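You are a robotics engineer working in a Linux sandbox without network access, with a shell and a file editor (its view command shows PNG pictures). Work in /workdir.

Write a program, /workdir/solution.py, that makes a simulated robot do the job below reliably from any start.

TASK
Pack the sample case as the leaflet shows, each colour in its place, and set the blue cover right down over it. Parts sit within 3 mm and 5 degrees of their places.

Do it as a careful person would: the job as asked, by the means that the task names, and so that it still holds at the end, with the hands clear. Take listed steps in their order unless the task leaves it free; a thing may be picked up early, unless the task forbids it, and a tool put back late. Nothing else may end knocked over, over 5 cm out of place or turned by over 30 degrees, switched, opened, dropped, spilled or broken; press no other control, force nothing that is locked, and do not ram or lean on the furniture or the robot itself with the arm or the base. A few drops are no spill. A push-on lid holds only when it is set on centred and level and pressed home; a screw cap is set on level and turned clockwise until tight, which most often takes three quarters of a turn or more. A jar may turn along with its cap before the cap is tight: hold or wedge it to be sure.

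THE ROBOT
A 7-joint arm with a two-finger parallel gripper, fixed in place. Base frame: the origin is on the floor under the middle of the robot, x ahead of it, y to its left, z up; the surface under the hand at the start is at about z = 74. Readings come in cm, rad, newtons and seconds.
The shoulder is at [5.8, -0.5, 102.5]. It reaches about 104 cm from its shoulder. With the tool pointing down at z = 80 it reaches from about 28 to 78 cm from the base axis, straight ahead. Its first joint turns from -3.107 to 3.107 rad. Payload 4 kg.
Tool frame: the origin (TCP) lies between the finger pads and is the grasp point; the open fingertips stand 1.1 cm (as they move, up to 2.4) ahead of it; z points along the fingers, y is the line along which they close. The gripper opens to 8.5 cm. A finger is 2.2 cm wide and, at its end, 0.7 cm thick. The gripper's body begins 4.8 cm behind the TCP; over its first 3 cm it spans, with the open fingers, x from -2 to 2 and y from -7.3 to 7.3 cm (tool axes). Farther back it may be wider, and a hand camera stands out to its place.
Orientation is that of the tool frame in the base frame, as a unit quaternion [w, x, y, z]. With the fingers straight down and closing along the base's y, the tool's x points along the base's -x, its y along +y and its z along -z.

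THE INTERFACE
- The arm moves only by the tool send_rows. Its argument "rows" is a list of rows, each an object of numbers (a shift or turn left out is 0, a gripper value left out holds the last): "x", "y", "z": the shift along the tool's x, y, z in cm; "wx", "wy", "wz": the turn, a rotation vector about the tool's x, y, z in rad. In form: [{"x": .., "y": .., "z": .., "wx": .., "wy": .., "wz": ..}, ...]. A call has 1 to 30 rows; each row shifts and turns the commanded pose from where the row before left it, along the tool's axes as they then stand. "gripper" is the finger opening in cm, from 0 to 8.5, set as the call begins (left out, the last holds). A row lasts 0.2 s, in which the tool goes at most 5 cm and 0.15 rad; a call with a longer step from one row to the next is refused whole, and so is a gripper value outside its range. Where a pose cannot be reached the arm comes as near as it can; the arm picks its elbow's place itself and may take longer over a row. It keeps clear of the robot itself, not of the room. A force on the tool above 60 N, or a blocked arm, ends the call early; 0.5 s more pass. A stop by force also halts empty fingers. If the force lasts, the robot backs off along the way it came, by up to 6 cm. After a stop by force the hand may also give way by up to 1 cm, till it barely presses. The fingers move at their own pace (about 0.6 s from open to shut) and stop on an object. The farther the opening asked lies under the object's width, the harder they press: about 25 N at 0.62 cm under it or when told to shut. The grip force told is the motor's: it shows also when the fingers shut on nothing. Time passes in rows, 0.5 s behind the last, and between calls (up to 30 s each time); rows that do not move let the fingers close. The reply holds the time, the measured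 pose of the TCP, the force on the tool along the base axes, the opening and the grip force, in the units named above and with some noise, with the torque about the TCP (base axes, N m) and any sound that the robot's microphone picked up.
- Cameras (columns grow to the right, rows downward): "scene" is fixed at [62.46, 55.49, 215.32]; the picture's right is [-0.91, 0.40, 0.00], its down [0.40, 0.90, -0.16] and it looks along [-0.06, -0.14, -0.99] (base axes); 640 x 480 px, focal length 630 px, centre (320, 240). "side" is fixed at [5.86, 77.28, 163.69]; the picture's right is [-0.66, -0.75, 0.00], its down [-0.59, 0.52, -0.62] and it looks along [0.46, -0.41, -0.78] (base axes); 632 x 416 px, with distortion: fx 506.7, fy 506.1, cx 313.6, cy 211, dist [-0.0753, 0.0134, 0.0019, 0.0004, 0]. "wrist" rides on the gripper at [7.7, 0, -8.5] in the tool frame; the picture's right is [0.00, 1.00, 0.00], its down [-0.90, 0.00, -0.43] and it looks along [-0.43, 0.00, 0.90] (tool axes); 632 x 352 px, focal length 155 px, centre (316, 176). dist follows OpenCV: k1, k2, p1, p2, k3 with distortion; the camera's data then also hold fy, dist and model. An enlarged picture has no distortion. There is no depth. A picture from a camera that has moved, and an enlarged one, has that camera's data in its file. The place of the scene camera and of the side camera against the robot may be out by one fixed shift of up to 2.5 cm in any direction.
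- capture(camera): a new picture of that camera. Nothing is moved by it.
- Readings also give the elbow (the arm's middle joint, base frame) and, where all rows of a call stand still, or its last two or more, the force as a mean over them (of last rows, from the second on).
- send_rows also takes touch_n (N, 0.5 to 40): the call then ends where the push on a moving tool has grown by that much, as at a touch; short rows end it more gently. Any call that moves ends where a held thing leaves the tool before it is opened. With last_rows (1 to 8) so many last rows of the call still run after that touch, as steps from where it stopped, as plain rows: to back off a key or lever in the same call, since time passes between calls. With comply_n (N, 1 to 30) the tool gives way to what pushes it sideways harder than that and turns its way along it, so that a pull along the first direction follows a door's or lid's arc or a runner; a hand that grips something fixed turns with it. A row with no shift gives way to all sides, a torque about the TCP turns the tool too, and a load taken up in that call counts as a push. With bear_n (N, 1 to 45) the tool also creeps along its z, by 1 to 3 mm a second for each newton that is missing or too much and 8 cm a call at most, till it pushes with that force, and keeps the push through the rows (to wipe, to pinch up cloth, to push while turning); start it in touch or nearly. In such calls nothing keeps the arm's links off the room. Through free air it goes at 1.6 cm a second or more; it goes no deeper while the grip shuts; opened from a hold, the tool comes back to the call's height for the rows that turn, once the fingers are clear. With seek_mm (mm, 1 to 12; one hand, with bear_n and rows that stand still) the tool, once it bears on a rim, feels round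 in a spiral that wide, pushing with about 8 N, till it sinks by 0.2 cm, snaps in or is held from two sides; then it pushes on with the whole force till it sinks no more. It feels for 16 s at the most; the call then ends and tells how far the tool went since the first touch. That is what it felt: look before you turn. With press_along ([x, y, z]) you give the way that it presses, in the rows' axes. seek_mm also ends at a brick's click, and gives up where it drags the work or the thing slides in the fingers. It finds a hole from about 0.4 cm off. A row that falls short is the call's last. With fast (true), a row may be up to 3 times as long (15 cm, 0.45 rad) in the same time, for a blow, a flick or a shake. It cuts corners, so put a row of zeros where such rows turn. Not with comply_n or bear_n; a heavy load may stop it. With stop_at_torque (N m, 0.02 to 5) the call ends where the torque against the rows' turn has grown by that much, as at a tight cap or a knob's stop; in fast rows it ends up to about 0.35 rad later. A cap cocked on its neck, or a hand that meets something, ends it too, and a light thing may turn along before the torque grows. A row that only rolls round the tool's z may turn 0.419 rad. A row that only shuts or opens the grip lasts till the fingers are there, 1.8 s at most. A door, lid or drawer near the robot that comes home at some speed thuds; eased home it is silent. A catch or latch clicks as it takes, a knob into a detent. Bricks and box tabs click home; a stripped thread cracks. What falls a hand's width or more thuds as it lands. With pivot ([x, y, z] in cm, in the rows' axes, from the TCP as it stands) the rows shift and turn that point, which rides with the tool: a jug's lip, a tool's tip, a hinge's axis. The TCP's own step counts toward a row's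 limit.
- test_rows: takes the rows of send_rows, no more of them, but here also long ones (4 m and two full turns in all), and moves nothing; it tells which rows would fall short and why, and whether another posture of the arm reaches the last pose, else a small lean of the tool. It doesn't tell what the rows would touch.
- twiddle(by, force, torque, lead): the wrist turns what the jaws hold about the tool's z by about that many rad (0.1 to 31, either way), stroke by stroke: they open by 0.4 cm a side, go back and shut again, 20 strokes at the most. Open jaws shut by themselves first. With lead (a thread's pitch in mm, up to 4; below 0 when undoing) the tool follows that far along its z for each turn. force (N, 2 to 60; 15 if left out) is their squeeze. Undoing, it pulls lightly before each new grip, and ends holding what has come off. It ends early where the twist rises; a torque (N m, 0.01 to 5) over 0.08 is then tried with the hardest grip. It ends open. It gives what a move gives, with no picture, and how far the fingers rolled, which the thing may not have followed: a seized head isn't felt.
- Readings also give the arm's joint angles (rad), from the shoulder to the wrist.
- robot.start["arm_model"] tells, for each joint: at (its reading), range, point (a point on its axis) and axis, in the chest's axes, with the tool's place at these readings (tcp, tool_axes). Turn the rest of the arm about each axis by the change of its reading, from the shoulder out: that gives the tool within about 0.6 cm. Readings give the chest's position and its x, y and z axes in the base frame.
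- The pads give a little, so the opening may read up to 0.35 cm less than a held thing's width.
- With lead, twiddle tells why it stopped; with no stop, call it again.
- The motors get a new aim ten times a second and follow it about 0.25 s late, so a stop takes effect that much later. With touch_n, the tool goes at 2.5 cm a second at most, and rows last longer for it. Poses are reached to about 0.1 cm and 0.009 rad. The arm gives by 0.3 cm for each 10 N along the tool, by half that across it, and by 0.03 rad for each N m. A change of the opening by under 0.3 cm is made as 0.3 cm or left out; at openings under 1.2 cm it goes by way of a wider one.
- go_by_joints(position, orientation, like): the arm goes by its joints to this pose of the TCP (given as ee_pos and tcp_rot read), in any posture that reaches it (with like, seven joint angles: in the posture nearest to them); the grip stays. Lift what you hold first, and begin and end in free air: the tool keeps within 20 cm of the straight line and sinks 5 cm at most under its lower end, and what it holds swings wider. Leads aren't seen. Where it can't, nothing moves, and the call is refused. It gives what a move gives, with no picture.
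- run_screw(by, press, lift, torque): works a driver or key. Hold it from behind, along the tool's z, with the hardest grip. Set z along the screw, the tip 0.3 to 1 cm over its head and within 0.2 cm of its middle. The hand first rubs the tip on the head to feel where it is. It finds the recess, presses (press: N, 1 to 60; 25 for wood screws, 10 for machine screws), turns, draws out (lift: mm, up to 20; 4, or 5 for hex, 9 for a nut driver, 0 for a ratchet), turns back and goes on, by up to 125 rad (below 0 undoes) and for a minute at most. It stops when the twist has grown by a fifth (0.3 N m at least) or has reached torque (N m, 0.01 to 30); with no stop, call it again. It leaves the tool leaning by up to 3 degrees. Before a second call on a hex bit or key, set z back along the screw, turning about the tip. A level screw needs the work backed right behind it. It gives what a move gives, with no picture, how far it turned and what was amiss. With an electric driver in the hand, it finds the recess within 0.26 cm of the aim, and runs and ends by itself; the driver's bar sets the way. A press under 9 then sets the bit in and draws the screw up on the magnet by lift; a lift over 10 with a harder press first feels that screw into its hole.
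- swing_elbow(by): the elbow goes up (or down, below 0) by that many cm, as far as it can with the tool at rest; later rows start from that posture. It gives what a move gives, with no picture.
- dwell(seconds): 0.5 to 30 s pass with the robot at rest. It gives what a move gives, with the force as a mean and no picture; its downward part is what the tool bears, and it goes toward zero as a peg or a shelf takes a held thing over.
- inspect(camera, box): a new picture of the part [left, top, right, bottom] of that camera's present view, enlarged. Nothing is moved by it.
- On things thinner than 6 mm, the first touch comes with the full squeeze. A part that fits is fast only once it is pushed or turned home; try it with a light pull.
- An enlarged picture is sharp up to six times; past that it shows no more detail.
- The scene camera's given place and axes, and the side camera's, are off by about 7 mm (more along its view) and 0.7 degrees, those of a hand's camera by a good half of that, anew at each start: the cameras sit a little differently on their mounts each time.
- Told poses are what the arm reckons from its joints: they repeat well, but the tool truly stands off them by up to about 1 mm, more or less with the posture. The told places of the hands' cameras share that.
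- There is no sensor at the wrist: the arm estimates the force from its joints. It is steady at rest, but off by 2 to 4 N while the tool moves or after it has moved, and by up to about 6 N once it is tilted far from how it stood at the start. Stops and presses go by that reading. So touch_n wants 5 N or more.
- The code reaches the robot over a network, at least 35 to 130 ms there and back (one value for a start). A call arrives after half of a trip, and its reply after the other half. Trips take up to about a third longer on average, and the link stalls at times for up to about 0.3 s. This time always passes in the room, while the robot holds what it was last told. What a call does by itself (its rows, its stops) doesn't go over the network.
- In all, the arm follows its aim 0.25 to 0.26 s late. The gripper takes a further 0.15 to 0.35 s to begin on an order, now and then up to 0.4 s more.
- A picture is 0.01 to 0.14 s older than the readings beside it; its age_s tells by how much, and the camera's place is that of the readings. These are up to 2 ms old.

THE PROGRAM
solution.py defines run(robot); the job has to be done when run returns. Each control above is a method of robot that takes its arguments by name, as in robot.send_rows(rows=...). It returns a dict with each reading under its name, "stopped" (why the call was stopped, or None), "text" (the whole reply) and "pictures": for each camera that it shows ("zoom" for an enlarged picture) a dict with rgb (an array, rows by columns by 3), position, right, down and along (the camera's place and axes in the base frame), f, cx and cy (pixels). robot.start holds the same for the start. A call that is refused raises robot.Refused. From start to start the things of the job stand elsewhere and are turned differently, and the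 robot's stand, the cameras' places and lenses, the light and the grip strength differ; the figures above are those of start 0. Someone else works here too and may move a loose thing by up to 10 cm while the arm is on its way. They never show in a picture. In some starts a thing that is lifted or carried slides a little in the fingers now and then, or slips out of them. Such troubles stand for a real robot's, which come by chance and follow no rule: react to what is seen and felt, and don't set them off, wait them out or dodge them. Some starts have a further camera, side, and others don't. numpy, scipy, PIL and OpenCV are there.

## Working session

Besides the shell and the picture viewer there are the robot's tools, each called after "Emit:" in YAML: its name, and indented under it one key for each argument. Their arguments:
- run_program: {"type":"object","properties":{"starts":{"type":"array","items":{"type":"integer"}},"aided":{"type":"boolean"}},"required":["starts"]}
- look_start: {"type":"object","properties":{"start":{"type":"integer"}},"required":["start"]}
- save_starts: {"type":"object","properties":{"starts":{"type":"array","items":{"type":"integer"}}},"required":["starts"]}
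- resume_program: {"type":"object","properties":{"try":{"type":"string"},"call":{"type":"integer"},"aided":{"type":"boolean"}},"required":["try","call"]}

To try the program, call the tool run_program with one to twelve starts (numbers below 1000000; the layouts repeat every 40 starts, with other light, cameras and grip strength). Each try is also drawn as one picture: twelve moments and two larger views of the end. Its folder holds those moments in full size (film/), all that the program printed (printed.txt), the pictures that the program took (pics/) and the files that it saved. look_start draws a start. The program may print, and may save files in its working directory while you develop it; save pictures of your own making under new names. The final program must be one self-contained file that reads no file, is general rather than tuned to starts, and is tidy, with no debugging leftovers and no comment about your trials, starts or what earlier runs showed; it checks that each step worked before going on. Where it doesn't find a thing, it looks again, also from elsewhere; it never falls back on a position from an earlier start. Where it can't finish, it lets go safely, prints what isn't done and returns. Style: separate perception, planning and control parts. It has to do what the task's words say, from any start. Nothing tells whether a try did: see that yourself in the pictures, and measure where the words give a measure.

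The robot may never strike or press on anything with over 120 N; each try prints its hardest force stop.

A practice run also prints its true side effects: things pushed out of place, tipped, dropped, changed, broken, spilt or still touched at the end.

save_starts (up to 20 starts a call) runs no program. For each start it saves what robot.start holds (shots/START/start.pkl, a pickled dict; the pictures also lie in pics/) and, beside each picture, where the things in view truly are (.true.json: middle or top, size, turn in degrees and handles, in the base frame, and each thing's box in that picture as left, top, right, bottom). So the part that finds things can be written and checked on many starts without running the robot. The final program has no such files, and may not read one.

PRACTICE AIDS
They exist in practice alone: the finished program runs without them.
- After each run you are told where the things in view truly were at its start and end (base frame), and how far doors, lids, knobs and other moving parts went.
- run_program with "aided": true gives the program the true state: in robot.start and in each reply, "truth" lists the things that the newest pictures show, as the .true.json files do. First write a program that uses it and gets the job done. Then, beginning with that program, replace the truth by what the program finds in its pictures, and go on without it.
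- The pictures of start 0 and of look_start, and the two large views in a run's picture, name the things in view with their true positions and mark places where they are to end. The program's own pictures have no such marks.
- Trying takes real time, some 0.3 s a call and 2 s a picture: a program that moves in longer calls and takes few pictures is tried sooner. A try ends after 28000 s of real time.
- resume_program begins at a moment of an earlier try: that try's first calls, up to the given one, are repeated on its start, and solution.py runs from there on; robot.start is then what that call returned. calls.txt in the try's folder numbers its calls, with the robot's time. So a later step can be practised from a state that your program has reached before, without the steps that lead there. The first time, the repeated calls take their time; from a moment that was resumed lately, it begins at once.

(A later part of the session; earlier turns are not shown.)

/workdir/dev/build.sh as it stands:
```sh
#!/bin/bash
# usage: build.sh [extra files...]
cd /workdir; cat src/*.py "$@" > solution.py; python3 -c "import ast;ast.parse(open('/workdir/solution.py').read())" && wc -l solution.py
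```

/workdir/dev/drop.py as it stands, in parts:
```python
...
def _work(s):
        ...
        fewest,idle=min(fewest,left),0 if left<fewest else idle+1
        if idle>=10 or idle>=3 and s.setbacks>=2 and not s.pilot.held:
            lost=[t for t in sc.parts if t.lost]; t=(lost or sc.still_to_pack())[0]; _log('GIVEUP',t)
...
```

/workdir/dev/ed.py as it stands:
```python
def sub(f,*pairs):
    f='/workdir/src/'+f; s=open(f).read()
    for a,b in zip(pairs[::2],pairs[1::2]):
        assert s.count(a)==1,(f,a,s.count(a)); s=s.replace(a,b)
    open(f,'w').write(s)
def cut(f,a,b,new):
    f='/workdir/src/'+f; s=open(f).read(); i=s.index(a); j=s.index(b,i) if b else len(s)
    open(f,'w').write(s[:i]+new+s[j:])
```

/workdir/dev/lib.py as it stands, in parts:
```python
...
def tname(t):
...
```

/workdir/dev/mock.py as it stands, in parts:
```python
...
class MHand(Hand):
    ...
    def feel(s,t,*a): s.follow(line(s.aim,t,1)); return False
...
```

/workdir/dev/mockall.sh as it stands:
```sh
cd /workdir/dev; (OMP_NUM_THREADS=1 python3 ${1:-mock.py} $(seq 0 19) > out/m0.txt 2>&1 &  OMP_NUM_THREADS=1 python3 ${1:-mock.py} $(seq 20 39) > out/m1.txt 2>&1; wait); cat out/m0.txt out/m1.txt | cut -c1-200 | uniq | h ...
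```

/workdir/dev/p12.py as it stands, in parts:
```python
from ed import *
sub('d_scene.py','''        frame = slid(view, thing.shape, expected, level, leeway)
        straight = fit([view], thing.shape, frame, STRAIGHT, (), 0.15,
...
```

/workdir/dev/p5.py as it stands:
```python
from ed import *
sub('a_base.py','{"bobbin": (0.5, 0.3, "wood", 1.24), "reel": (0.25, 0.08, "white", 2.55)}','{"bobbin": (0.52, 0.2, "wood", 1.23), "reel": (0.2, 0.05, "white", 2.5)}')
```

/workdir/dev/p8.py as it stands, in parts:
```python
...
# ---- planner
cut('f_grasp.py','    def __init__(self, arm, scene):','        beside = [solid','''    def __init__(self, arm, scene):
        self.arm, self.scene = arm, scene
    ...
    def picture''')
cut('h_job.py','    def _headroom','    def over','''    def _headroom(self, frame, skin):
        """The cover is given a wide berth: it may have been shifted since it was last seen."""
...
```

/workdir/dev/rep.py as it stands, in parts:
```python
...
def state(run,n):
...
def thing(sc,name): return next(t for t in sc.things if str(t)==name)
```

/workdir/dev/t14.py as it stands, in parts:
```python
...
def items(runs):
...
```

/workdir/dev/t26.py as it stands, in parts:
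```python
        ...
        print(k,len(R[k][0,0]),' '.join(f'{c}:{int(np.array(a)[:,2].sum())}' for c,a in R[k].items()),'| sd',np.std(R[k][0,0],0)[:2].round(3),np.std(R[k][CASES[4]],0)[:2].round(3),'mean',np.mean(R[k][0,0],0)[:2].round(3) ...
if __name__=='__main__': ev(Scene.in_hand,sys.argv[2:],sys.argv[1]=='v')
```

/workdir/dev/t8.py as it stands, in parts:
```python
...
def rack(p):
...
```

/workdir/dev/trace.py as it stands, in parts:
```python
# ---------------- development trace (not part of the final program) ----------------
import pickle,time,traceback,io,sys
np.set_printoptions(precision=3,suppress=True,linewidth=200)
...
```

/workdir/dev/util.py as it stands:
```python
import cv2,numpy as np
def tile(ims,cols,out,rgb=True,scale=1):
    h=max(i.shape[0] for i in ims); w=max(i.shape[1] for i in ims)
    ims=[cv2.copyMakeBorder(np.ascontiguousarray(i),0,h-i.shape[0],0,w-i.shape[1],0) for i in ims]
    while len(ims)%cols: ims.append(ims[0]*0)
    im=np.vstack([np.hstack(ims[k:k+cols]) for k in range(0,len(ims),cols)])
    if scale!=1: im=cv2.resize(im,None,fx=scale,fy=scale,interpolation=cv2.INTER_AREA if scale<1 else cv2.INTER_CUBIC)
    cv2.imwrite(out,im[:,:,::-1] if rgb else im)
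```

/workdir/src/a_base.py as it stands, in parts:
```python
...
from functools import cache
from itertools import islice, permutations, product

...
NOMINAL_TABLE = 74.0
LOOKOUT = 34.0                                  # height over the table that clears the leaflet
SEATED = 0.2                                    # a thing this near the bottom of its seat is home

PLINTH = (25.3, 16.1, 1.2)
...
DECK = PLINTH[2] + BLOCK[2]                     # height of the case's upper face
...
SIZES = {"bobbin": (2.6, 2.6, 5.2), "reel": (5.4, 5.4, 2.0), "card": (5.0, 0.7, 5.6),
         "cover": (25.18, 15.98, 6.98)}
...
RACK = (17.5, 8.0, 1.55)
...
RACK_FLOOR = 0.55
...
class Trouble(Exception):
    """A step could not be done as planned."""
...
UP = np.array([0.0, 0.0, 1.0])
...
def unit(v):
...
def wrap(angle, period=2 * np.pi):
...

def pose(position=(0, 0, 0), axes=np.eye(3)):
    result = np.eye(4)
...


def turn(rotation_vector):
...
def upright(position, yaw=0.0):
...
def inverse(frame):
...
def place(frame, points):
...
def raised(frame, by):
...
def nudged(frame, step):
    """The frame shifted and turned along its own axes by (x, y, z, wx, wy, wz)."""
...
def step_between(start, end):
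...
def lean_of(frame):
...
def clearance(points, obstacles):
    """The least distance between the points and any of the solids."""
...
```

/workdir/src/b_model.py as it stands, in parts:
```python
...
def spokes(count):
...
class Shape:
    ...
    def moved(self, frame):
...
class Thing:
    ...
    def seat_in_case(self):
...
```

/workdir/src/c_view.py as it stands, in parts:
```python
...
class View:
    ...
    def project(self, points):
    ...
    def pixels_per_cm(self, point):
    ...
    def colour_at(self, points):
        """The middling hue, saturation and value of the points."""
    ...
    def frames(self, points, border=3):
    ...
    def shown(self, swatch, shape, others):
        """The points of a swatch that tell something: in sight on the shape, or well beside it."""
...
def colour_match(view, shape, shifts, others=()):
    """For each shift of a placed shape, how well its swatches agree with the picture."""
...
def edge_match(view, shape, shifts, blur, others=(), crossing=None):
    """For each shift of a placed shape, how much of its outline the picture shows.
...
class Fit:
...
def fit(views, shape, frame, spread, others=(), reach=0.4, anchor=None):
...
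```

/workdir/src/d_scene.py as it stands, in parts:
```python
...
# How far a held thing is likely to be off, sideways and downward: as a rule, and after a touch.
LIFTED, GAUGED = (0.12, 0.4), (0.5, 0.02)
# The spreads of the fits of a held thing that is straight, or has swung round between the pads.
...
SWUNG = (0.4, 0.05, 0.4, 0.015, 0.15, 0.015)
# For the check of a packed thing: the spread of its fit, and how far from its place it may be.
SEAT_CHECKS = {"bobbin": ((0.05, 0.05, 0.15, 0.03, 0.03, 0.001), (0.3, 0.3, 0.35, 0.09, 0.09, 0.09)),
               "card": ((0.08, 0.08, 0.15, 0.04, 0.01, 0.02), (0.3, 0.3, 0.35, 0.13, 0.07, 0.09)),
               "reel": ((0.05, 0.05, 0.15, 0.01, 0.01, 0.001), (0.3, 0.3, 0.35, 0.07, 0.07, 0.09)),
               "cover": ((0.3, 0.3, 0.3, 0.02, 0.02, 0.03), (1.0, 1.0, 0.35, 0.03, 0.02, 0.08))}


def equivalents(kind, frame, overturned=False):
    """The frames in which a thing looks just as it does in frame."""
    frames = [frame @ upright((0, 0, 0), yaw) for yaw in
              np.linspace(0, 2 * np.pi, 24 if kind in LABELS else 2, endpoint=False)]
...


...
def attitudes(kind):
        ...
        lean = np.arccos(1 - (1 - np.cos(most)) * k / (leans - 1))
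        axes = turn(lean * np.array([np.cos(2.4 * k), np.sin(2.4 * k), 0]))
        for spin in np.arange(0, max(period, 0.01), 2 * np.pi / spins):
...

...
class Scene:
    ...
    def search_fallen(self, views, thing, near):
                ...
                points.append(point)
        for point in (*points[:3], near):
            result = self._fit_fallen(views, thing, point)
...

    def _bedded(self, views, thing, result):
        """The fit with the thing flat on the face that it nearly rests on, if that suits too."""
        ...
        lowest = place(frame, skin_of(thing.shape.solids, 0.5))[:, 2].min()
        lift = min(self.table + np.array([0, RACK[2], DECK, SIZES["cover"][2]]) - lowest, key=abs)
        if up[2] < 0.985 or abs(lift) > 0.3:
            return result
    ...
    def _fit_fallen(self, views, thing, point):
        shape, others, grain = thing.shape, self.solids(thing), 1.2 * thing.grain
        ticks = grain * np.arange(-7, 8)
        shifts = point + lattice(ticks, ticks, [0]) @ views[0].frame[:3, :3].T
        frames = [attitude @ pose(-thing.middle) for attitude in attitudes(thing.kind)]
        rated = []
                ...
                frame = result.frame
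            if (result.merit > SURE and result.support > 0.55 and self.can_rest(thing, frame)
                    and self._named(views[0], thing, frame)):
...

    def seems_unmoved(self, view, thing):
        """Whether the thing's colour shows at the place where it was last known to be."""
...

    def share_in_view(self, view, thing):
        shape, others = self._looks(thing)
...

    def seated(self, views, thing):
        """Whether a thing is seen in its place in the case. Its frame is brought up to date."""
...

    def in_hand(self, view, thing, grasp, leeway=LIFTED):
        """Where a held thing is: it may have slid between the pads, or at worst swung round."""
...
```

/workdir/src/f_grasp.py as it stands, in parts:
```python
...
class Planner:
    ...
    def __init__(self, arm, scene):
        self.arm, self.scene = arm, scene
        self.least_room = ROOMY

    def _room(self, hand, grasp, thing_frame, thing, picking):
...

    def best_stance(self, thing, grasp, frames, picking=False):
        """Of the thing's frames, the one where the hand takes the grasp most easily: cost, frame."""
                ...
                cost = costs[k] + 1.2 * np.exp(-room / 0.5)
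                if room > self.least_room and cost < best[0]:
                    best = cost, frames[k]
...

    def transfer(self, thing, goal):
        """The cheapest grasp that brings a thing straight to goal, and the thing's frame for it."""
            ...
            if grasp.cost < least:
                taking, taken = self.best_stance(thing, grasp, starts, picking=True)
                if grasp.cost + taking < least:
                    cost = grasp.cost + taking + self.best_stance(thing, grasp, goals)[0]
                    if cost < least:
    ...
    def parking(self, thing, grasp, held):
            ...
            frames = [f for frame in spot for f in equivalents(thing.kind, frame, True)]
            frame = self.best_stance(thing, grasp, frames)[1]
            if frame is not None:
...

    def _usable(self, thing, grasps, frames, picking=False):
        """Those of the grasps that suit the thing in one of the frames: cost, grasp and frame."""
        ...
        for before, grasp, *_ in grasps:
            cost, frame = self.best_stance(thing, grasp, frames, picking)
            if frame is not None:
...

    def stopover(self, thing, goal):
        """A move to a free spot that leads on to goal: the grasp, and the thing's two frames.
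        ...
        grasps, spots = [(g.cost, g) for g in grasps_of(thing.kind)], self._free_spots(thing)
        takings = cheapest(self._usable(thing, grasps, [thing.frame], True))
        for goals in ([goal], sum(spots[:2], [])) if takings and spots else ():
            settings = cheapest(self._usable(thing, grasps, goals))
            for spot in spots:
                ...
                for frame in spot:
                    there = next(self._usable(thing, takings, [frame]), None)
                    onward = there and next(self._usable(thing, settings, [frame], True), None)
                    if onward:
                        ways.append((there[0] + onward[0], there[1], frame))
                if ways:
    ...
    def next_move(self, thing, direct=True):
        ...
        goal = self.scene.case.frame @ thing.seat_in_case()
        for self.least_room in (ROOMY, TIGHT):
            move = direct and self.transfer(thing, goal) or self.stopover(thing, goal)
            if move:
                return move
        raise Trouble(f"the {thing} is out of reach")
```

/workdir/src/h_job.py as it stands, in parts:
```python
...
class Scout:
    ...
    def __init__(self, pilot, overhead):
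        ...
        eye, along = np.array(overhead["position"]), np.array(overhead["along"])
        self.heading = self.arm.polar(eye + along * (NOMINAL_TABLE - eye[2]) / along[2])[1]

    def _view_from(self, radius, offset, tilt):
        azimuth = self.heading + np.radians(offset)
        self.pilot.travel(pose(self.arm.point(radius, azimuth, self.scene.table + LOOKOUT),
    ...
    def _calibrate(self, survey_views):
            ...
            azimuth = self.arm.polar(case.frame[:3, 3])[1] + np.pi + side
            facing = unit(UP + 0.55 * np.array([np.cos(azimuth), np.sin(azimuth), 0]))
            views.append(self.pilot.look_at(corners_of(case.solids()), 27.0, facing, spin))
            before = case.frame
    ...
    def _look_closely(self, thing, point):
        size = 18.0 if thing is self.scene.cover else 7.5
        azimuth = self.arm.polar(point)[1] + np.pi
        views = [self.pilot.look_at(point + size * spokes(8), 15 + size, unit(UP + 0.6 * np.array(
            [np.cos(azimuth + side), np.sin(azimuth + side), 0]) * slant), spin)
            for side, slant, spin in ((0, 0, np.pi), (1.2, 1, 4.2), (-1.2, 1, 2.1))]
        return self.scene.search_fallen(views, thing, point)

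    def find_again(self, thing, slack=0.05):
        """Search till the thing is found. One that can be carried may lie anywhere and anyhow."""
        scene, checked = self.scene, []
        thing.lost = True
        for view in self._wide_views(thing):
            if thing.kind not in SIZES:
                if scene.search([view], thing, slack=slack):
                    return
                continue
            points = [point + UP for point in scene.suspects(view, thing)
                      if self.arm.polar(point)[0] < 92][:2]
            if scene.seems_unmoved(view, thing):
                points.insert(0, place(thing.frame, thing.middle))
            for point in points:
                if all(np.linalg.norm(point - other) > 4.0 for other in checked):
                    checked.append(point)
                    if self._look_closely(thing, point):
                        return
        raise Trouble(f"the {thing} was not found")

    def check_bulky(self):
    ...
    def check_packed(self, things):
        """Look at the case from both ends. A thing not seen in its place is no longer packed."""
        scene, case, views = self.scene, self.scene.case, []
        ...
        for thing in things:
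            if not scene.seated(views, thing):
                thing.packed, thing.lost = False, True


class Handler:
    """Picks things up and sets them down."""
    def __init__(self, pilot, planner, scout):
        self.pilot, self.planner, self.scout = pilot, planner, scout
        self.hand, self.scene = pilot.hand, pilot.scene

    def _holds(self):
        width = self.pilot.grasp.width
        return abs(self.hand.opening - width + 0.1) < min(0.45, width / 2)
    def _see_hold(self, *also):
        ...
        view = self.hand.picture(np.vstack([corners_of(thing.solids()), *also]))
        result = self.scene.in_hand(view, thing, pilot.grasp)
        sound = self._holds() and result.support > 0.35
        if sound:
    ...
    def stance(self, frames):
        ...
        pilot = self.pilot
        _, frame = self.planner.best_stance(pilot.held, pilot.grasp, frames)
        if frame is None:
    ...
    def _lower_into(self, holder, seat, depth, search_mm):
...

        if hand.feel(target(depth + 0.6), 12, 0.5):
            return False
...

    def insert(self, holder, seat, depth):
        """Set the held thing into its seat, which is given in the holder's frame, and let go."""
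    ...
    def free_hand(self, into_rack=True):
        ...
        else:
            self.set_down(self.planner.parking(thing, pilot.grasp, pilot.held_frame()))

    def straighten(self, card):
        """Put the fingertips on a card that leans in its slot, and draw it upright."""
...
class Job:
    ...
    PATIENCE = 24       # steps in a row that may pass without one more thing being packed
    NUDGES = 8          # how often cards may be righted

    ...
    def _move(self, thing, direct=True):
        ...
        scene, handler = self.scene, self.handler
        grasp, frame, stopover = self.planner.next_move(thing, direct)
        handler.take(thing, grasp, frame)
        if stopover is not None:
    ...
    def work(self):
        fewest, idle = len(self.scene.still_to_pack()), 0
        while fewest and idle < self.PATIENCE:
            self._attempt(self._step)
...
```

```bash
cd /workdir/dev && cat > p13.py <<'E'
from ed import *
sub('a_base.py','''SEATED = 0.2                                    # a thing this near the bottom of its seat is home
''','''SEATED, SUNK = 0.2, 0.8                         # heights over a seat's bottom: home, and well in
''')
cut('h_job.py','        if hand.feel(target(depth + 0.6), 12, 0.5):','    def insert(','''        if not hand.feel(target(depth + 0.6), 12, 0.5):
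            view = self._check_hold(place(holder.frame @ seat, 5.0 * spokes(8) + depth * UP))
            if pilot.held is not scene.cover and not scene.refine(view, holder):
                return False
            hand.go(target(depth + 0.35))
            hand.feel(target(-1.5), 8, 0.11)
            if gap() > SEATED:
                hand.seek(8, search_mm)
        if 0.35 < gap() - depth < 1.5:      # it stands on the rim, so it hangs lower than was seen
            frame = raised(pilot.held_frame(), depth - gap())
            pilot.grasp, self.leeway = replace(pilot.grasp, hand=inverse(frame) @ hand.frame), GAUGED
        return gap() < min(SUNK, depth - 0.4)

''')
sub('h_job.py','''        self.hand, self.scene = pilot.hand, pilot.scene

    def _holds''','''        self.hand, self.scene = pilot.hand, pilot.scene
        self.leeway = LIFTED

    def _holds''',
'''        result = self.scene.in_hand(view, thing, pilot.grasp)
''','''        result, self.leeway = self.scene.in_hand(view, thing, pilot.grasp, self.leeway), LIFTED
''')
sub('d_scene.py','(0.5, 0.02)','(0.4, 0.05)','grasp, leeway=LIFTED):','grasp, leeway):')
E
python3 p13.py; sed -i 's/ev(Scene.in_hand,/ev(lambda *a:Scene.in_hand(*a,LIFTED),/' t26.py
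cat > t29.py <<'E'
# set of seat checks (two views) with truth
from rep import *
import re
def checks():
    for f in sorted(glob.glob('/workdir/runs/01[7-9]_start*'))+sorted(glob.glob('/workdir/runs/02*_start*')):
        run=f.split('/')[-1]; T=open(f+'/trace.txt').read().split('\n'); seen=[]
        for i,l in enumerate(T):
            if l.startswith('CHECK_PACKED'):
                ns=[int(x.split()[1]) for x in T[i:i+14] if x.startswith('  picture')][:2]
                if sum('seated' in x for x in T[i:i+18])>3: seen.append(ns)
        for ns in seen[:2]:
            J,sc,view,P=state(run,ns[1]); V=[view(n) for n in ns]
            for v in V: sc.confirm(v,sc.case)
            for th in sc.parts:
                tr=P[ns[1]]['truth'].get(tname(th))
                if th.packed and tr: yield run,sc,V,th,tr
if __name__=='__main__':
  R={}
  for run,sc,V,th,tr in checks():
    seat=sc.case.frame@th.seat_in_case(); oth=sc.solids(th); sp=SEAT_CHECKS[th.kind][0]
    r=max((fit(V,th.shape,nudged(seat,np.r_[0,0,0,l,0,0]),sp,oth,.5) for l in ((0,-.08,.08) if th.kind=='card' else [0])),key=lambda r:r.support)
    mid=seat@pose(th.middle); riv=[]
    for z,a,b in [(.7,0,0),(1.4,0,0)]+[(.5,0,k*.2) for k in (-1,1)]+[(.8,0,k*.4) for k in (-1,1)]+([(.7,k*.25,0) for k in (-1,1)] if th.kind!='card' else []):
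        F=nudged(mid,np.r_[0,0,z,a,b,0])@pose(-th.middle); riv.append(fit(V,th.shape,F,(.3,.15,.3,.05,.1,.02),oth,.5,F@pose(th.middle)))
    riv=[q for q in riv if (np.abs(step_between(seat,q.frame))>SEAT_CHECKS[th.kind][1])[2:5].any()]
    q=max(riv,key=lambda q:q.evidence,default=Fit(None,0,0,0))
    R.setdefault(th.kind,[]).append((r.support,(q.evidence-r.evidence)/r.edges))
    if r.support<.68 or q.evidence>r.evidence-.03*r.edges: print(run,th,'tilt',tr['tilt'],f'sup {r.support:.2f} n {r.edges} rival {q.support:.2f} {(q.evidence-r.evidence)/r.edges:.2f}',q.frame is not None and step_between(seat,q.frame).round(2))
  for k,a in R.items(): print(k,len(a),np.percentile(a,[0,5,50,95,100],0).T.round(2))
E
time python3 t29.py
```

```text
018_start6 pink card tilt 5 sup 0.67 n 115 rival 0.43 -0.33 [-0.14 -0.13  1.44 -0.01  0.03  0.01]
018_start8 yellow bobbin tilt 0 sup 0.66 n 146 rival 0.43 -0.34 [-0.03  0.44  0.33  0.17  0.    0.  ]
018_start8 orange bobbin tilt 0 sup 0.65 n 147 rival 0.56 -0.13 [ 0.08  0.24  0.07  0.1  -0.01 -0.  ]
018_start8 yellow bobbin tilt 0 sup 0.68 n 148 rival 0.46 -0.31 [-0.06  0.32  0.55  0.14  0.02  0.  ]
018_start9 yellow bobbin tilt 0 sup 0.62 n 144 rival 0.40 -0.34 [-0.04  0.52  0.73  0.18  0.    0.  ]
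018_start9 brown card tilt 18 sup 0.47 n 102 rival 0.91 0.85 [ 0.4   0.04  0.64  0.   -0.31 -0.02]
018_start9 orange bobbin tilt 0 sup 0.67 n 146 rival 0.54 -0.19 [ 0.09  0.25  0.15  0.09 -0.02 -0.  ]
018_start9 yellow bobbin tilt 0 sup 0.64 n 143 rival 0.40 -0.35 [-0.08  0.51  0.6   0.18  0.02  0.  ]
019_start11 cream card tilt 20 sup 0.62 n 120 rival 0.94 0.55 [-0.78 -0.09  0.79 -0.01  0.33  0.  ]
019_start20 yellow bobbin tilt 0 sup 0.60 n 151 rival 0.47 -0.14 [-0.02 -0.12  0.92 -0.02 -0.01  0.  ]
019_start20 blue bobbin tilt 0 sup 0.60 n 131 rival 0.45 -0.22 [-0.07  0.02  0.89  0.03 -0.   -0.  ]
019_start20 brown card tilt 5 sup 0.36 n 75 rival 0.51 0.27 [-1.14 -0.11  1.03  0.02  0.39 -0.  ]
019_start20 pink card tilt 0 sup 0.80 n 116 rival 0.73 -0.02 [ 0.13  0.06  1.44  0.02 -0.02 -0.  ]
019_start20 green reel tilt 0 sup 0.84 n 156 rival 0.80 -0.02 [ 0.07  0.11  0.01  0.08 -0.01 -0.  ]
019_start20 yellow bobbin tilt 0 sup 0.60 n 152 rival 0.52 -0.11 [-0.24  0.36  0.14  0.12  0.06  0.01]
019_start20 blue bobbin tilt 0 sup 0.62 n 133 rival 0.47 -0.17 [-0.03 -0.1   1.12  0.01 -0.01 -0.  ]
019_start20 green reel tilt 0 sup 0.83 n 155 rival 0.81 0.01 [ 0.08  0.12  0.02  0.08 -0.01 -0.  ]
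019_start25 pink card tilt 0 sup 0.72 n 116 rival 0.85 0.21 [-0.08 -0.27 -0.36 -0.05  0.02 -0.  ]
019_start26 red bobbin tilt 0 sup 0.60 n 149 rival 0.53 -0.10 [ 0.04  0.22  0.25  0.09 -0.01 -0.  ]
019_start26 orange bobbin tilt 0 sup 0.66 n 149 rival 0.49 -0.25 [ 0.09  0.21  0.22  0.09 -0.03 -0.  ]
019_start26 yellow bobbin tilt 0 sup 0.57 n 145 rival 0.47 -0.15 [0.04 0.29 0.47 0.12 0.03 0.  ]
019_start26 green bobbin tilt 0 sup 0.65 n 147 rival 0.40 -0.36 [ 0.02 -0.05  0.99 -0.    0.   -0.  ]
019_start26 blue bobbin tilt 0 sup 0.60 n 126 rival 0.50 -0.13 [ 0.16 -0.07  1.02 -0.02 -0.02  0.  ]
bobbin 126 [[ 0.57  0.62  0.76  0.84  0.87]
 [-0.67 -0.61 -0.42 -0.15 -0.1 ]]
card 77 [[ 0.36  0.71  0.96  1.    1.  ]
 [-0.97 -0.63 -0.28  0.03  0.85]]
reel 40 [[ 0.83  0.84  0.9   0.93  0.93]
 [-1.19 -1.07 -0.72 -0.12  0.01]]
real	1m1.774s
user	1m1.596s
sys	0m0.291s
```

```bash
cd /workdir/dev && cat > p14.py <<'E'
from ed import *
cut('d_scene.py','# For the check of a packed','\n\ndef equivalents','''# For the check of a packed thing: the spread of its fit, and how far from its place it may be.
SEAT_CHECKS = {
    "bobbin": ((0.05, 0.05, 0.15, 0.03, 0.03, 0.001), (0.3, 0.3, 0.35, 0.09, 0.09, 0.2)),
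    "card": ((0.08, 0.08, 0.15, 0.04, 0.01, 0.02), (0.3, 0.3, 0.35, 0.13, 0.07, 0.09)),
    "reel": ((0.05, 0.05, 0.15, 0.01, 0.01, 0.001), (0.3, 0.3, 0.35, 0.07, 0.07, 0.2)),
    "cover": ((0.3, 0.3, 0.3, 0.02, 0.02, 0.03), (1.0, 1.0, 0.35, 0.03, 0.02, 0.08))}
# Ways of being stuck over a seat: the rise of the thing's middle, and its turns about x and y.
JAMS = [(0.7, 0, 0), (1.4, 0, 0), (0.5, 0, -0.2), (0.5, 0, 0.2), (0.8, 0, -0.4), (0.8, 0, 0.4),
        (0.7, -0.25, 0), (0.7, 0.25, 0)]
''')
cut('d_scene.py','    def seated(','    def in_hand','''    def is_home(self, thing, frame):
        """Whether the thing, at frame, sits in its place in the case."""
        seat = self.case.frame @ thing.seat_in_case()
        error = min((step_between(seat, same) for same in equivalents(thing.kind, frame, True)),
                    key=lambda step: np.linalg.norm(step[3:]))
        error[2] = max(error[2], 0.0)
        return (np.abs(error) < SEAT_CHECKS[thing.kind][1]).all()

    def seated(self, views, thing):
        """Whether a thing is seen in its place in the case. If so, its frame is updated."""
        seat = self.case.frame @ thing.seat_in_case()
        others = self.solids(thing, *self.covered_by(thing))
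        leans = (0, -0.08, 0.08) if thing.kind == "card" else [0]
        result = max((fit(views, thing.shape, nudged(seat, np.r_[0, 0, 0, lean, 0, 0]),
                          SEAT_CHECKS[thing.kind][0], others, 0.5) for lean in leans),
                     key=lambda result: result.support)
        if result.support < 0.5 or result.colour < 0.3 or not self.is_home(thing, result.frame):
            return False
        for jam in JAMS:
            middle = nudged(seat @ pose(thing.middle), np.r_[0, 0, jam, 0])
            rival = fit(views, thing.shape, middle @ pose(-thing.middle),
                        (0.3, 0.15, 0.3, 0.05, 0.1, 0.02), others, 0.5, middle)
            if (rival.evidence > result.evidence + 0.2 * result.edges
                    and not self.is_home(thing, rival.frame)):
                return False
        thing.frame = result.frame
        return True

''')
sub('d_scene.py','''        lift = min(self.table + np.array([0, RACK[2], DECK, SIZES["cover"][2]]) - lowest, key=abs)
''','''        levels = np.array([0, RACK_FLOOR, PLINTH[2], RACK[2], DECK, SIZES["cover"][2]])
        lift = min(self.table + levels - lowest, key=abs)
''','result.support > 0.55 and self.can_rest','result.support > 0.62 and self.can_rest')
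sub('h_job.py','''        """Look at the case from both ends. A thing not seen in its place is no longer packed."""''',
'''        """Look at the case from both ends, and more closely at what is not seen in its place."""''',
'''            if not scene.seated(views, thing):
                thing.packed, thing.lost = False, True
''','''            if not scene.seated(views, thing):
                thing.packed, thing.lost = False, True
                found = self._look_closely(thing, place(thing.frame, thing.middle))
                thing.packed = bool(found) and scene.is_home(thing, thing.frame)
''',
'''        azimuth = self.arm.polar(point)[1] + np.pi
        views = [self.pilot.look_at(point + size * spokes(8), 15 + size, unit(UP + 0.6 * np.array(
            [np.cos(azimuth + side), np.sin(azimuth + side), 0]) * slant), spin)
            for side, slant, spin in ((0, 0, np.pi), (1.2, 1, 4.2), (-1.2, 1, 2.1))]
        return self.scene.search_fallen(views, thing, point)
''','''        azimuth, side = self.arm.polar(point)[1] + np.pi, next(self.sides)
        views = [self.pilot.look_at(point + size * spokes(8), 15 + size,
                                    unit(UP + slant * heading(azimuth + way)), np.pi + 0.9 * way)
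                 for way, slant in ((0, 0), (side, 0.6), (-side, 0.6))]
        return self.scene.search_fallen(views, thing, point)
''',
'''            facing = unit(UP + 0.55 * np.array([np.cos(azimuth), np.sin(azimuth), 0]))
''','''            facing = unit(UP + 0.55 * heading(azimuth))
''',
'''        self.heading = self.arm.polar(eye + along * (NOMINAL_TABLE - eye[2]) / along[2])[1]
''','''        self.azimuth = self.arm.polar(eye + along * (NOMINAL_TABLE - eye[2]) / along[2])[1]
        self.sides = cycle((1.2, 1.8, 0.7))     # close looks come from other sides each time
''','azimuth = self.heading + np.radians(offset)','azimuth = self.azimuth + np.radians(offset)')
sub('a_base.py','import islice,','import cycle, islice,','''def pose(position=''','''def heading(azimuth):
    return np.array([np.cos(azimuth), np.sin(azimuth), 0.0])


def pose(position=''')
sub('d_scene.py','turn(lean * np.array([np.cos(2.4 * k), np.sin(2.4 * k), 0]))','turn(lean * heading(2.4 * k))')
# room for the hand
sub('f_grasp.py','def best_stance(self, thing, grasp, frames, picking=False):','def best_stance(self, thing, grasp, frames, least_room, picking=False):',
'if room > self.least_room and','if room > least_room and',
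'''        self.least_room = ROOMY
''','',
'def transfer(self, thing, goal):','def transfer(self, thing, goal, room):',
'self.best_stance(thing, grasp, starts, picking=True)','self.best_stance(thing, grasp, starts, room, picking=True)',
'self.best_stance(thing, grasp, goals)[0]','self.best_stance(thing, grasp, goals, room)[0]',
'self.best_stance(thing, grasp, frames)[1]','self.best_stance(thing, grasp, frames, TIGHT)[1]',
'def _usable(self, thing, grasps, frames, picking=False):','def _usable(self, thing, grasps, frames, room, picking=False):',
'self.best_stance(thing, grasp, frames, picking)','self.best_stance(thing, grasp, frames, room, picking)',
'def stopover(self, thing, goal):','def stopover(self, thing, goal, room):',
'[thing.frame], True))','[thing.frame], room, True))',
'self._usable(thing, grasps, goals))','self._usable(thing, grasps, goals, room))',
'self._usable(thing, takings, [frame]), None)','self._usable(thing, takings, [frame], room), None)',
'''                    onward = there and next(self._usable(thing, settings, [frame], True), None)
                    if onward:
''','''                    onward = next(self._usable(thing, settings, [frame], room, True), None)
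                    if there and onward:
''',
'''        for self.least_room in (ROOMY, TIGHT):
            move = direct and self.transfer(thing, goal) or self.stopover(thing, goal)
            if move:
                return move
        raise Trouble(f"the {thing} is out of reach")
''','''        for room in (ROOMY, TIGHT):
            move = direct and self.transfer(thing, goal, room) or self.stopover(thing, goal, room)
            if move:
                return move
        return None
''')
sub('h_job.py','self.planner.best_stance(pilot.held, pilot.grasp, frames)','self.planner.best_stance(pilot.held, pilot.grasp, frames, TIGHT - 0.2)',
'''        grasp, frame, stopover = self.planner.next_move(thing, direct)
''','''        move = self.planner.next_move(thing, direct)
        if move is None:
            thing.lost = True
            raise Trouble(f"the {thing} cannot be grasped where it seems to be")
        grasp, frame, stopover = move
''',
'''            self.set_down(self.planner.parking(thing, pilot.grasp, pilot.held_frame()))
''','''            self.set_down(self.planner.parking(thing, pilot.grasp, pilot.held_frame()))
            thing.lost = True
''')
E
python3 p14.py; cat > t30.py <<'E'
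from t29 import *
for run,sc,V,th,tr in checks():
    ok=sc.seated(V,th); good=abs(wrap(tr['tilt'],180))<=6
    if ok!=good: print(run,th,tr['tilt'],ok)
print('done')
E
export OMP_NUM_THREADS=1; python3 t30.py & sed -n 481,530p ../runs/019_start20/trace.txt | grep -E "picture|fallen" | cut -c1-120 | tr '\n' ';'; wait
```

```text
  picture 74 zoom 2.1;  picture 75 zoom 2.9;  picture 76 zoom 3.1;  picture 77 zoom 3.1;  fallen cream card FAIL   12.2s;  picture 78 zoom 2.8;  picture 79 zoom 3.1;  picture 80 zoom 3.2;  fallen cream card FAIL   17.1s;  picture 81 zoom 2.0;  picture 82 zoom 2.8;  picture 83 zoom 3.2;  picture 84 zoom 3.0;  fallen cream card sup 0.58 view 0.82 col 0.72 truth-err [-1.055 -0.36   0.553] tilt 20 lean 1.76 19.8s;  picture 85 zoom 1.6;  picture 86 zoom 2.0;019_start20 brown card 5 False
done
```

```bash
cd /workdir/dev && cat > t31.py <<'E'
from rep import *
run,name=sys.argv[1:3]; T=[]
for n in map(int,sys.argv[3:]):
    J,sc,view,P=state(run,n); v=view(n); tr=P[n]['truth'][name]
    c=v.project(np.array(tr['centre'])); h=7*v.pixels_per_cm(np.array(tr['centre'])); k=200/h
    M=np.array([[k,0,200-k*c[0]],[0,k,200-k*c[1]]]); T.append(cv2.warpAffine(cv2.imdecode(P[n]['pic']['rgb'],1),M,(400,400),flags=cv2.INTER_CUBIC))
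print(tr); cv2.imwrite('out/a.png',np.hstack(T)[:,:,::-1])
E
python3 t31.py 019_start20 "cream wool card" 75 76 77
```

```text
{'name': 'cream wool card', 'centre': [50.1, 29.5, 79.3], 'size': [5.0, 0.7, 5.6], 'yaw': -96.0, 'tilt': 20, 'foot_top_z': [76.5, 82.0]}
```

View /workdir/dev/out/a.png

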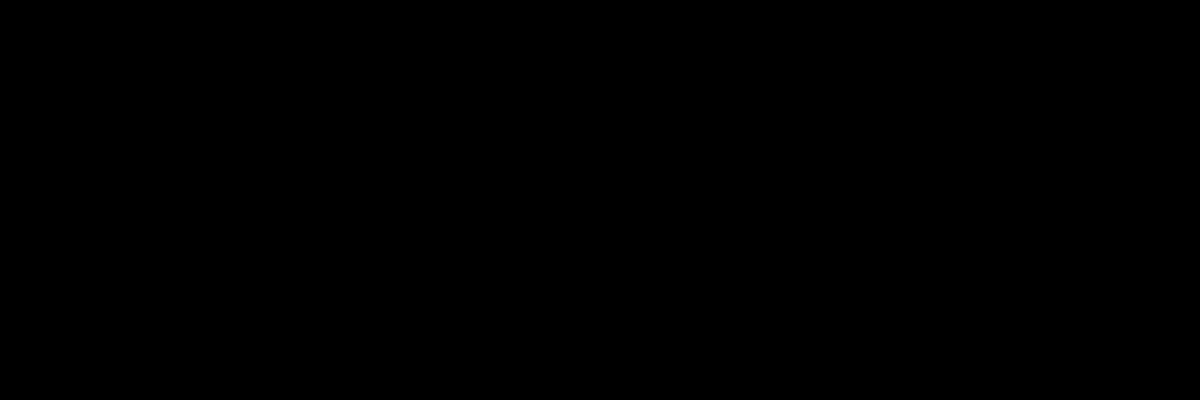

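```bash
cd /workdir/dev && python3 t31.py 019_start20 "cream wool card" 82 83 84; cat > t32.py <<'E'
from rep import *
J,sc,view,P=state('019_start20',84); th=thing(sc,'cream card'); th.lost=True; print(th.frame[:3,3])
for n in (74,81): print(n,[p.round(1) for p in sc.suspects(view(n),th)])
V=[view(n) for n in (82,83,84)]; print([[p.round(1) for p in sc.suspects(v,th,np.array([50,29,76.]),16)[:3]] for v in V])
for pt in ([50.1,29.5,79.3],[50.5,29,78]):
  r=sc._fit_fallen(V,th,np.array(pt)); print(r and (r.support,r.colour,place(r.frame,th.middle),lean_of(r.frame)))
E
python3 t32.py
```

```text
{'name': 'cream wool card', 'centre': [50.1, 29.5, 79.3], 'size': [5.0, 0.7, 5.6], 'yaw': -96.0, 'tilt': 20, 'foot_top_z': [76.5, 82.0]}
[51.684 28.699 81.895]
74 [array([56. ,  2.5, 76.8]), array([56.2, 10.2, 76.8]), array([55.4, 22.6, 74.4]), array([44. , 27.7, 74.4])]
81 [array([48.8, 29.8, 76.8]), array([17.2, 22.2, 76.8]), array([12.2, 22.2, 76.8]), array([80.5, 47.2, 76.8]), array([59.1, 26.3, 74.4]), array([20. , 22.5, 76.8])]
[[array([49. , 29. , 76.8]), array([43.1, 27.6, 74.4]), array([52.4, 22.9, 74.4])], [array([49. , 31.8, 76.8]), array([57.5, 26.5, 76.8]), array([46.7, 34.2, 74.4])], [array([41.2, 28.2, 76.8]), array([55.3, 25.5, 74.4]), array([44.1, 23.3, 74.4])]]
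(np.float64(0.6274509803921569), np.float64(0.9113463759422302), array([50.068, 28.761, 80.49 ]), np.float64(0.5054907699252714))
None
```

View /workdir/dev/out/a.png

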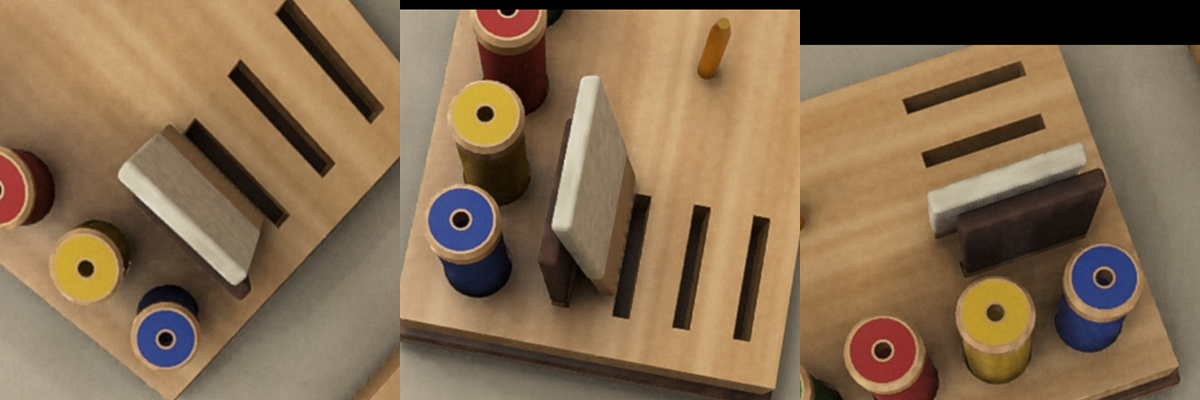

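```bash
cd /workdir/dev && cat > t33.py <<'E'
from rep import *
import lib
J,sc,view,P=state('019_start20',84); th=thing(sc,'cream card'); th.lost=True
V=[view(n) for n in (82,83,84)]; oth=sc.solids(th)
for s in (-1,1):
    F=upright((50.1,29.5,79.3),np.radians(-96))@pose(axes=turn((s*.35,0,0)))@pose(-th.middle)
    for reach in (.6,.24): r=fit(V,th.shape,F,(1,1,1,.2,.2,.2),oth,reach,pose(place(F,th.middle))); F=r.frame
    print(s,r.support,r.colour,r.in_view,r.merit,place(F,th.middle),lean_of(F),sc.can_rest(th,F),sc._named(V[0],th,F))
    if r.support>.7: T=F
f0=lib.fit; log=[]
def f1(*a):
    r=f0(*a)
    if a[5]<.3: log.append(r)
    return r
lib.fit=f1
for pt in ([50.1,29.5,79.3],[50.5,29,78]):
    log.clear(); sc._fit_fallen(V,th,np.array(pt))
    for r in log: print(f'{r.support:.2f} {r.colour:.2f} {r.in_view:.2f}',step_between(T,min(equivalents('card',r.frame),key=lambda f:np.abs(f-T).max())).round(1),sc.can_rest(th,r.frame),sc._named(V[0],th,r.frame))
    print()
E
python3 t33.py
```

```text
-1 0.5035460992907801 0.10854169726371765 0.5802469135802469 0.16261965066351022 [50.267 29.564 78.912] 0.2302392685144101 True False
1 0.9427083333333334 0.40037211775779724 0.810126582278481 0.59649836661497 [50.14  29.503 79.414] 0.3715113331995876 True True
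0.45 0.45 0.79 [ 2.8 -1.3  2.8  1.9 -0.5 -2.1] True True
0.54 1.00 0.83 [ 0.1 -1.8  1.4 -0.   0.7  3.1] True True
0.34 1.00 1.00 [-3.1  0.6  6.9  2.5  0.3  1.1] True True
0.43 1.00 0.56 [-2.8 -2.2  0.7  1.4  0.6  2.6] True True
0.54 0.64 0.81 [ 3.3 -0.7  3.9  2.1 -0.4 -1.9] True True
0.51 0.99 0.78 [ 3.2 -0.3  4.8  2.4 -0.3 -1.4] True True
0.49 0.93 0.77 [ 1.9 -1.7  1.6  0.8 -0.6 -2.8] True True
0.54 0.85 0.82 [ 3.2 -0.8  3.8  2.1 -0.4 -1.9] True True
0.42 1.00 0.84 [ 3.3 -1.4  2.3  1.6 -0.5 -2.4] True True
0.63 0.91 0.84 [ 1.7  0.4  1.2 -0.  -0.4  0.1] True True
0.45 0.08 0.62 [-1.4 -0.3  4.8  2.6  0.2  0.8] True False
0.46 0.42 0.67 [ 1.4 -2.3  0.3  0.4 -0.7 -3. ] True True

0.50 1.00 0.36 [ 2.4 -1.7  1.3  1.6 -0.5 -2.3] True True
0.49 1.00 0.65 [ 0.4 -2.1  0.6 -0.1  0.6  3. ] True True
0.49 0.93 0.77 [ 1.9 -1.7  1.6  0.8 -0.6 -2.8] True True
0.42 1.00 0.56 [-2.8 -2.2  0.7  1.4  0.6  2.6] True True
0.55 1.00 0.79 [ 2.9 -0.3  4.9  2.4 -0.3 -1.5] True True
0.40 0.82 0.70 [ 2.7 -1.8  1.4  1.4 -0.5 -2.5] True True
0.31 0.21 0.46 [-2.9 -0.9  3.3  2.3  0.3  1.5] True False
0.59 0.71 0.82 [ 3.2 -0.7  4.1  2.2 -0.4 -1.8] True True
0.44 0.73 0.66 [ 2.7 -1.9  1.3  1.2 -0.6 -2.6] True True
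0.38 0.60 0.52 [-2.2 -1.9  4.6 -0.5  2.4  0.1] True True
0.37 0.12 0.66 [-2.2 -0.5  4.6  2.6  0.2  0.9] True False
0.47 0.42 0.68 [ 1.3 -2.4  0.4  0.4 -0.7 -3. ] True True
```

```bash
cd /workdir/dev && cat > p15.py <<'E'
from ed import *
sub('d_scene.py','''        shape, others, grain = thing.shape, self.solids(thing), 1.2 * thing.grain
''','''        shape, others, grain = thing.shape, self.solids(thing), 1.2 * thing.grain
        if clearance(point, self.case.solids() + self.rack.solids()) < 4.5:     # wood all round it
            shape = replace(shape, swatches=[s for s in shape.swatches if s[:2] != ("wood", -1)])
''')
cut('d_scene.py','    def seems_unmoved(','    def share_in_view','')
cut('h_job.py','        scene, checked = self.scene, []\n','        raise Trouble(f"the {thing} was not found")','''        scene, checked = self.scene, []
        thing.lost = True
        for view in self._wide_views(thing):
            if thing.kind not in SIZES:
                if scene.search([view], thing, slack=slack):
                    return
                continue
            points = [point + UP for point in scene.suspects(view, thing)
                      if self.arm.polar(point)[0] < 92][:2]
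            if thing.frame is not None:
                x, y, z = place(thing.frame, thing.middle)
                points.insert(0, np.array([x, y, min(z, scene.table + 4.5)]))
            for point in points:
                if all(np.linalg.norm(point - other) > 4.0 for other in checked):
                    checked.append(point)
                    if self._look_closely(thing, point):
                        return
''')
E
python3 p15.py; cat > t34.py <<'E'
# search_fallen on all saved close looks
from rep import *
import re
k,N=int(sys.argv[1]),int(sys.argv[2]); pat=sys.argv[3] if len(sys.argv)>3 else ''; i=0
for f in sorted(glob.glob('/workdir/runs/01[89]_start*'))+sorted(glob.glob('/workdir/runs/02*_start*')):
    run=f.split('/')[-1]; pics=[]
    for l in open(f+'/trace.txt'):
        if l.startswith('  picture'): pics.append(int(l.split()[1]))
        m=re.match(r'  fallen (.*?) (sup \S+|FAIL)',l)
        if m and re.search(pat,m[1]):
            i+=1
            if i%N!=k: continue
            J,sc,view,P=state(run,pics[-1]); th=thing(sc,m[1]); th.lost=True; tr=P[pics[-1]]['truth'].get(tname(th)); V=[view(n) for n in pics[-3:]]
            a,_=crossing(*[(v.eye,v.eye+v.frame[:3,2]) for v in V[1:]])
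            t0=time.time(); r=sc.search_fallen(V,th,a); h={'bobbin':2.6,'card':2.8,'reel':1.0,'cover':4.6}[th.kind]
            e=r and tr and np.abs(place(th.frame,(0,0,h))-tr['centre']).max()
            vis=tr and sum(v.frames(np.array(tr['centre'])) for v in V)
            if not r or not tr or e>.25 or r.support<.72 or pat: print(run,pics[-1],th,m[2],'->',r and round(r.support,2),'err',e and round(e,2),'vis',vis,f'{time.time()-t0:.0f}s',flush=True)
E
export OMP_NUM_THREADS=1; python3 t34.py 0 2 cream > out/a.txt & python3 t34.py 1 2 cream > out/b.txt; wait; cat out/a.txt out/b.txt
```

```text
019_start20 77 cream card FAIL -> None err None vis 0 10s
019_start20 84 cream card sup 0.58 -> 0.63 err 1.0 vis 3 7s
019_start26 77 cream card sup 0.90 -> 0.9 err 0.09 vis 3 15s
018_start5 45 cream card sup 0.97 -> 0.97 err 0.05 vis 3 6s
019_start20 80 cream card FAIL -> None err None vis 0 19s
019_start20 95 cream card sup 0.59 -> 0.65 err 0.93 vis 3 6s
```

```bash
cd /workdir/dev && python3 t33.py | head -16; cat > t35.py <<'E'
from rep import *
J,sc,view,P=state('019_start20',84); th=thing(sc,'cream card'); th.lost=True
V=[view(n) for n in (82,83,84)]
T=upright((50.14,29.5,79.41),np.radians(-96))@pose(axes=turn((.37,0,0)))@pose(-th.middle)
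T=fit(V,th.shape,T,(1,1,1,.2,.2,.2),sc.solids(th),.3,pose(place(T,th.middle))).frame
z=np.zeros((1,3)); pl=th.shape.moved(T)
for v in V:
    print([(s,g,round(float(colour_match(v,replace(pl,swatches=[(s,1,p)]),z)[0]),2)) for s,g,p in pl.swatches],edge_match(v,pl,z,.21),edge_match(v,pl,z,.1), v.colour_at(v.shown(pl.swatches[0][2],pl,())))
A=np.array(list(attitudes('card')))[:,:3,:3]
print(len(A),min(np.degrees(Rotation.from_matrix(A.transpose(0,2,1)@f[:3,:3]).magnitude()).min() for f in equivalents('card',T)))
E
python3 t35.py
```

```text
-1 0.5035460992907801 0.10854169726371765 0.5802469135802469 0.16261965066351022 [50.267 29.564 78.912] 0.2302392685144101 True False
1 0.9427083333333334 0.40037211775779724 0.810126582278481 0.59649836661497 [50.14  29.503 79.414] 0.3715113331995876 True True
0.94 1.00 0.81 [ 0.  0.  0.  0. -0. -0.] True True
0.64 1.00 0.73 [ 3.2 -0.9  3.5  2.1 -0.4 -2. ] True True
0.55 1.00 0.60 [-0.1 -1.3  0.2 -0.2  0.  -0. ] True True
0.53 1.00 0.74 [ 0.2 -2.2  0.5 -0.   0.7  3.1] True True
0.37 0.99 0.91 [-1.5 -1.8  1.3  0.7  0.6  2.9] True True
0.50 1.00 0.79 [ 1.1 -1.9  1.2  0.3 -0.7 -3. ] True True
0.46 1.00 0.64 [-2.9 -1.9  1.2  1.4  0.5  2.5] True True
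0.42 1.00 0.84 [ 3.3 -1.4  2.3  1.6 -0.5 -2.4] True True
0.64 1.00 0.73 [ 3.2 -0.9  3.6  2.1 -0.4 -1.9] True True
0.94 1.00 0.81 [ 0. -0.  0. -0. -0. -0.] True True
0.43 1.00 0.63 [-3.1 -1.8  1.5  1.5  0.5  2.5] True True
0.34 1.00 1.00 [-3.1  0.6  6.9  2.5  0.3  1.1] True True

0.63 1.00 0.73 [ 3.2 -0.9  3.5  2.1 -0.4 -2. ] True True
[('cream', 1, 0.73), ('wood', 1, 0.69), ('wood', -1, 0.89)] [0.598] [0.621] [35.122  0.322  0.534]
[('cream', 1, 0.68), ('wood', 1, 0.69), ('wood', -1, 0.86)] [0.566] [0.593] [34.764  0.319  0.551]
[('cream', 1, 1.0), ('wood', 1, 0.0), ('wood', -1, 1.0)] [0.291] [0.308] [42.271  0.192  0.727]
1920 5.1413207524536
```

```bash
cd /workdir/dev && cat > p16.py <<'E'
from ed import *
cut('d_scene.py','        for point in (*points[:3], near):','    def _bedded','''        points, best = [*points[:3], near], None
        while points and not (best and best.support > 0.78):
            result = self._fit_fallen(views, thing, points.pop(0))
            if result and (best is None or result.merit > best.merit + 0.02):
                best = result
                points.insert(0, place(best.frame, thing.middle))
        if best is None or best.support < 0.65:
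            return None
        self.put(thing, self._bedded(views, thing, best).frame)
        return best

''')
sub('d_scene.py','result.support > 0.62 and self.can_rest','result.support > 0.5 and self.can_rest')
E
python3 p16.py; export OMP_NUM_THREADS=1; python3 t34.py 0 2 > out/a.txt & python3 t34.py 1 2 > out/b.txt; wait; cat out/a.txt out/b.txt
```

```text
019_start10 76 pink card sup 0.67 -> 0.67 err 0.04 vis 3 6s
019_start20 80 cream card FAIL -> None err None vis 0 18s
019_start20 126 brown card FAIL -> None err None vis 3 19s
019_start20 134 brown card FAIL -> None err None vis 2 9s
019_start20 143 brown card sup 0.58 -> None err None vis 0 14s
019_start20 77 cream card FAIL -> None err None vis 0 9s
019_start20 129 brown card FAIL -> None err None vis 1 9s
019_start20 139 brown card FAIL -> None err None vis 0 8s
```

```bash
cd /workdir/dev && cat > p17.py <<'E'
from ed import *
sub('h_job.py','''    NUDGES = 8 ''','''    SETBACKS = 6        # steps in a row that may fail
    NUDGES = 8 ''','while fewest and idle < self.PATIENCE:','while fewest and idle < self.PATIENCE and self.setbacks < self.SETBACKS:')
E
python3 p17.py; sed -i 's/if idle>=10 or idle>=3 and s.setbacks>=2 and not s.pilot.held:/if idle>=18 or s.setbacks>=3 and not s.pilot.held:/; s/^_SALT=2/_SALT=3/' drop.py
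sed -i "s/^import pickle,time,traceback,io,sys/import pickle,time,traceback,io,sys,warnings; warnings.filterwarnings('ignore',message='Gimbal')/" trace.py
bash mockall.sh | awk '{print $1,$3,$NF,(NF>10?$0:"")}' | tr '\n' ';'; cd ..; dev/build.sh dev/trace.py dev/drop.py
```

```text
0 0 9s ;1 0 9s ;2 0 9s ;3 0 9s ;4 0 10s ;5 0 8s ;6 0 9s ;7 0 10s ;8 0 9s ;9 0 9s ;10 0 9s ;11 0 9s ;12 0 8s ;13 0 7s ;14 0 8s ;15 0 8s ;16 0 8s ;17 0 8s ;18 0 9s ;19 0 10s ;20 0 8s ;21 0 10s ;22 0 9s ;23 0 9s ;24 0 9s ;25 0 9s ;26 0 8s ;27 0 8s ;28 0 10s ;29 0 8s ;30 0 9s ;31 0 7s ;32 0 10s ;33 0 9s ;34 0 7s ;35 0 8s ;36 0 9s ;37 0 7s ;38 0 9s ;39 0 7s ;2417 solution.py
```

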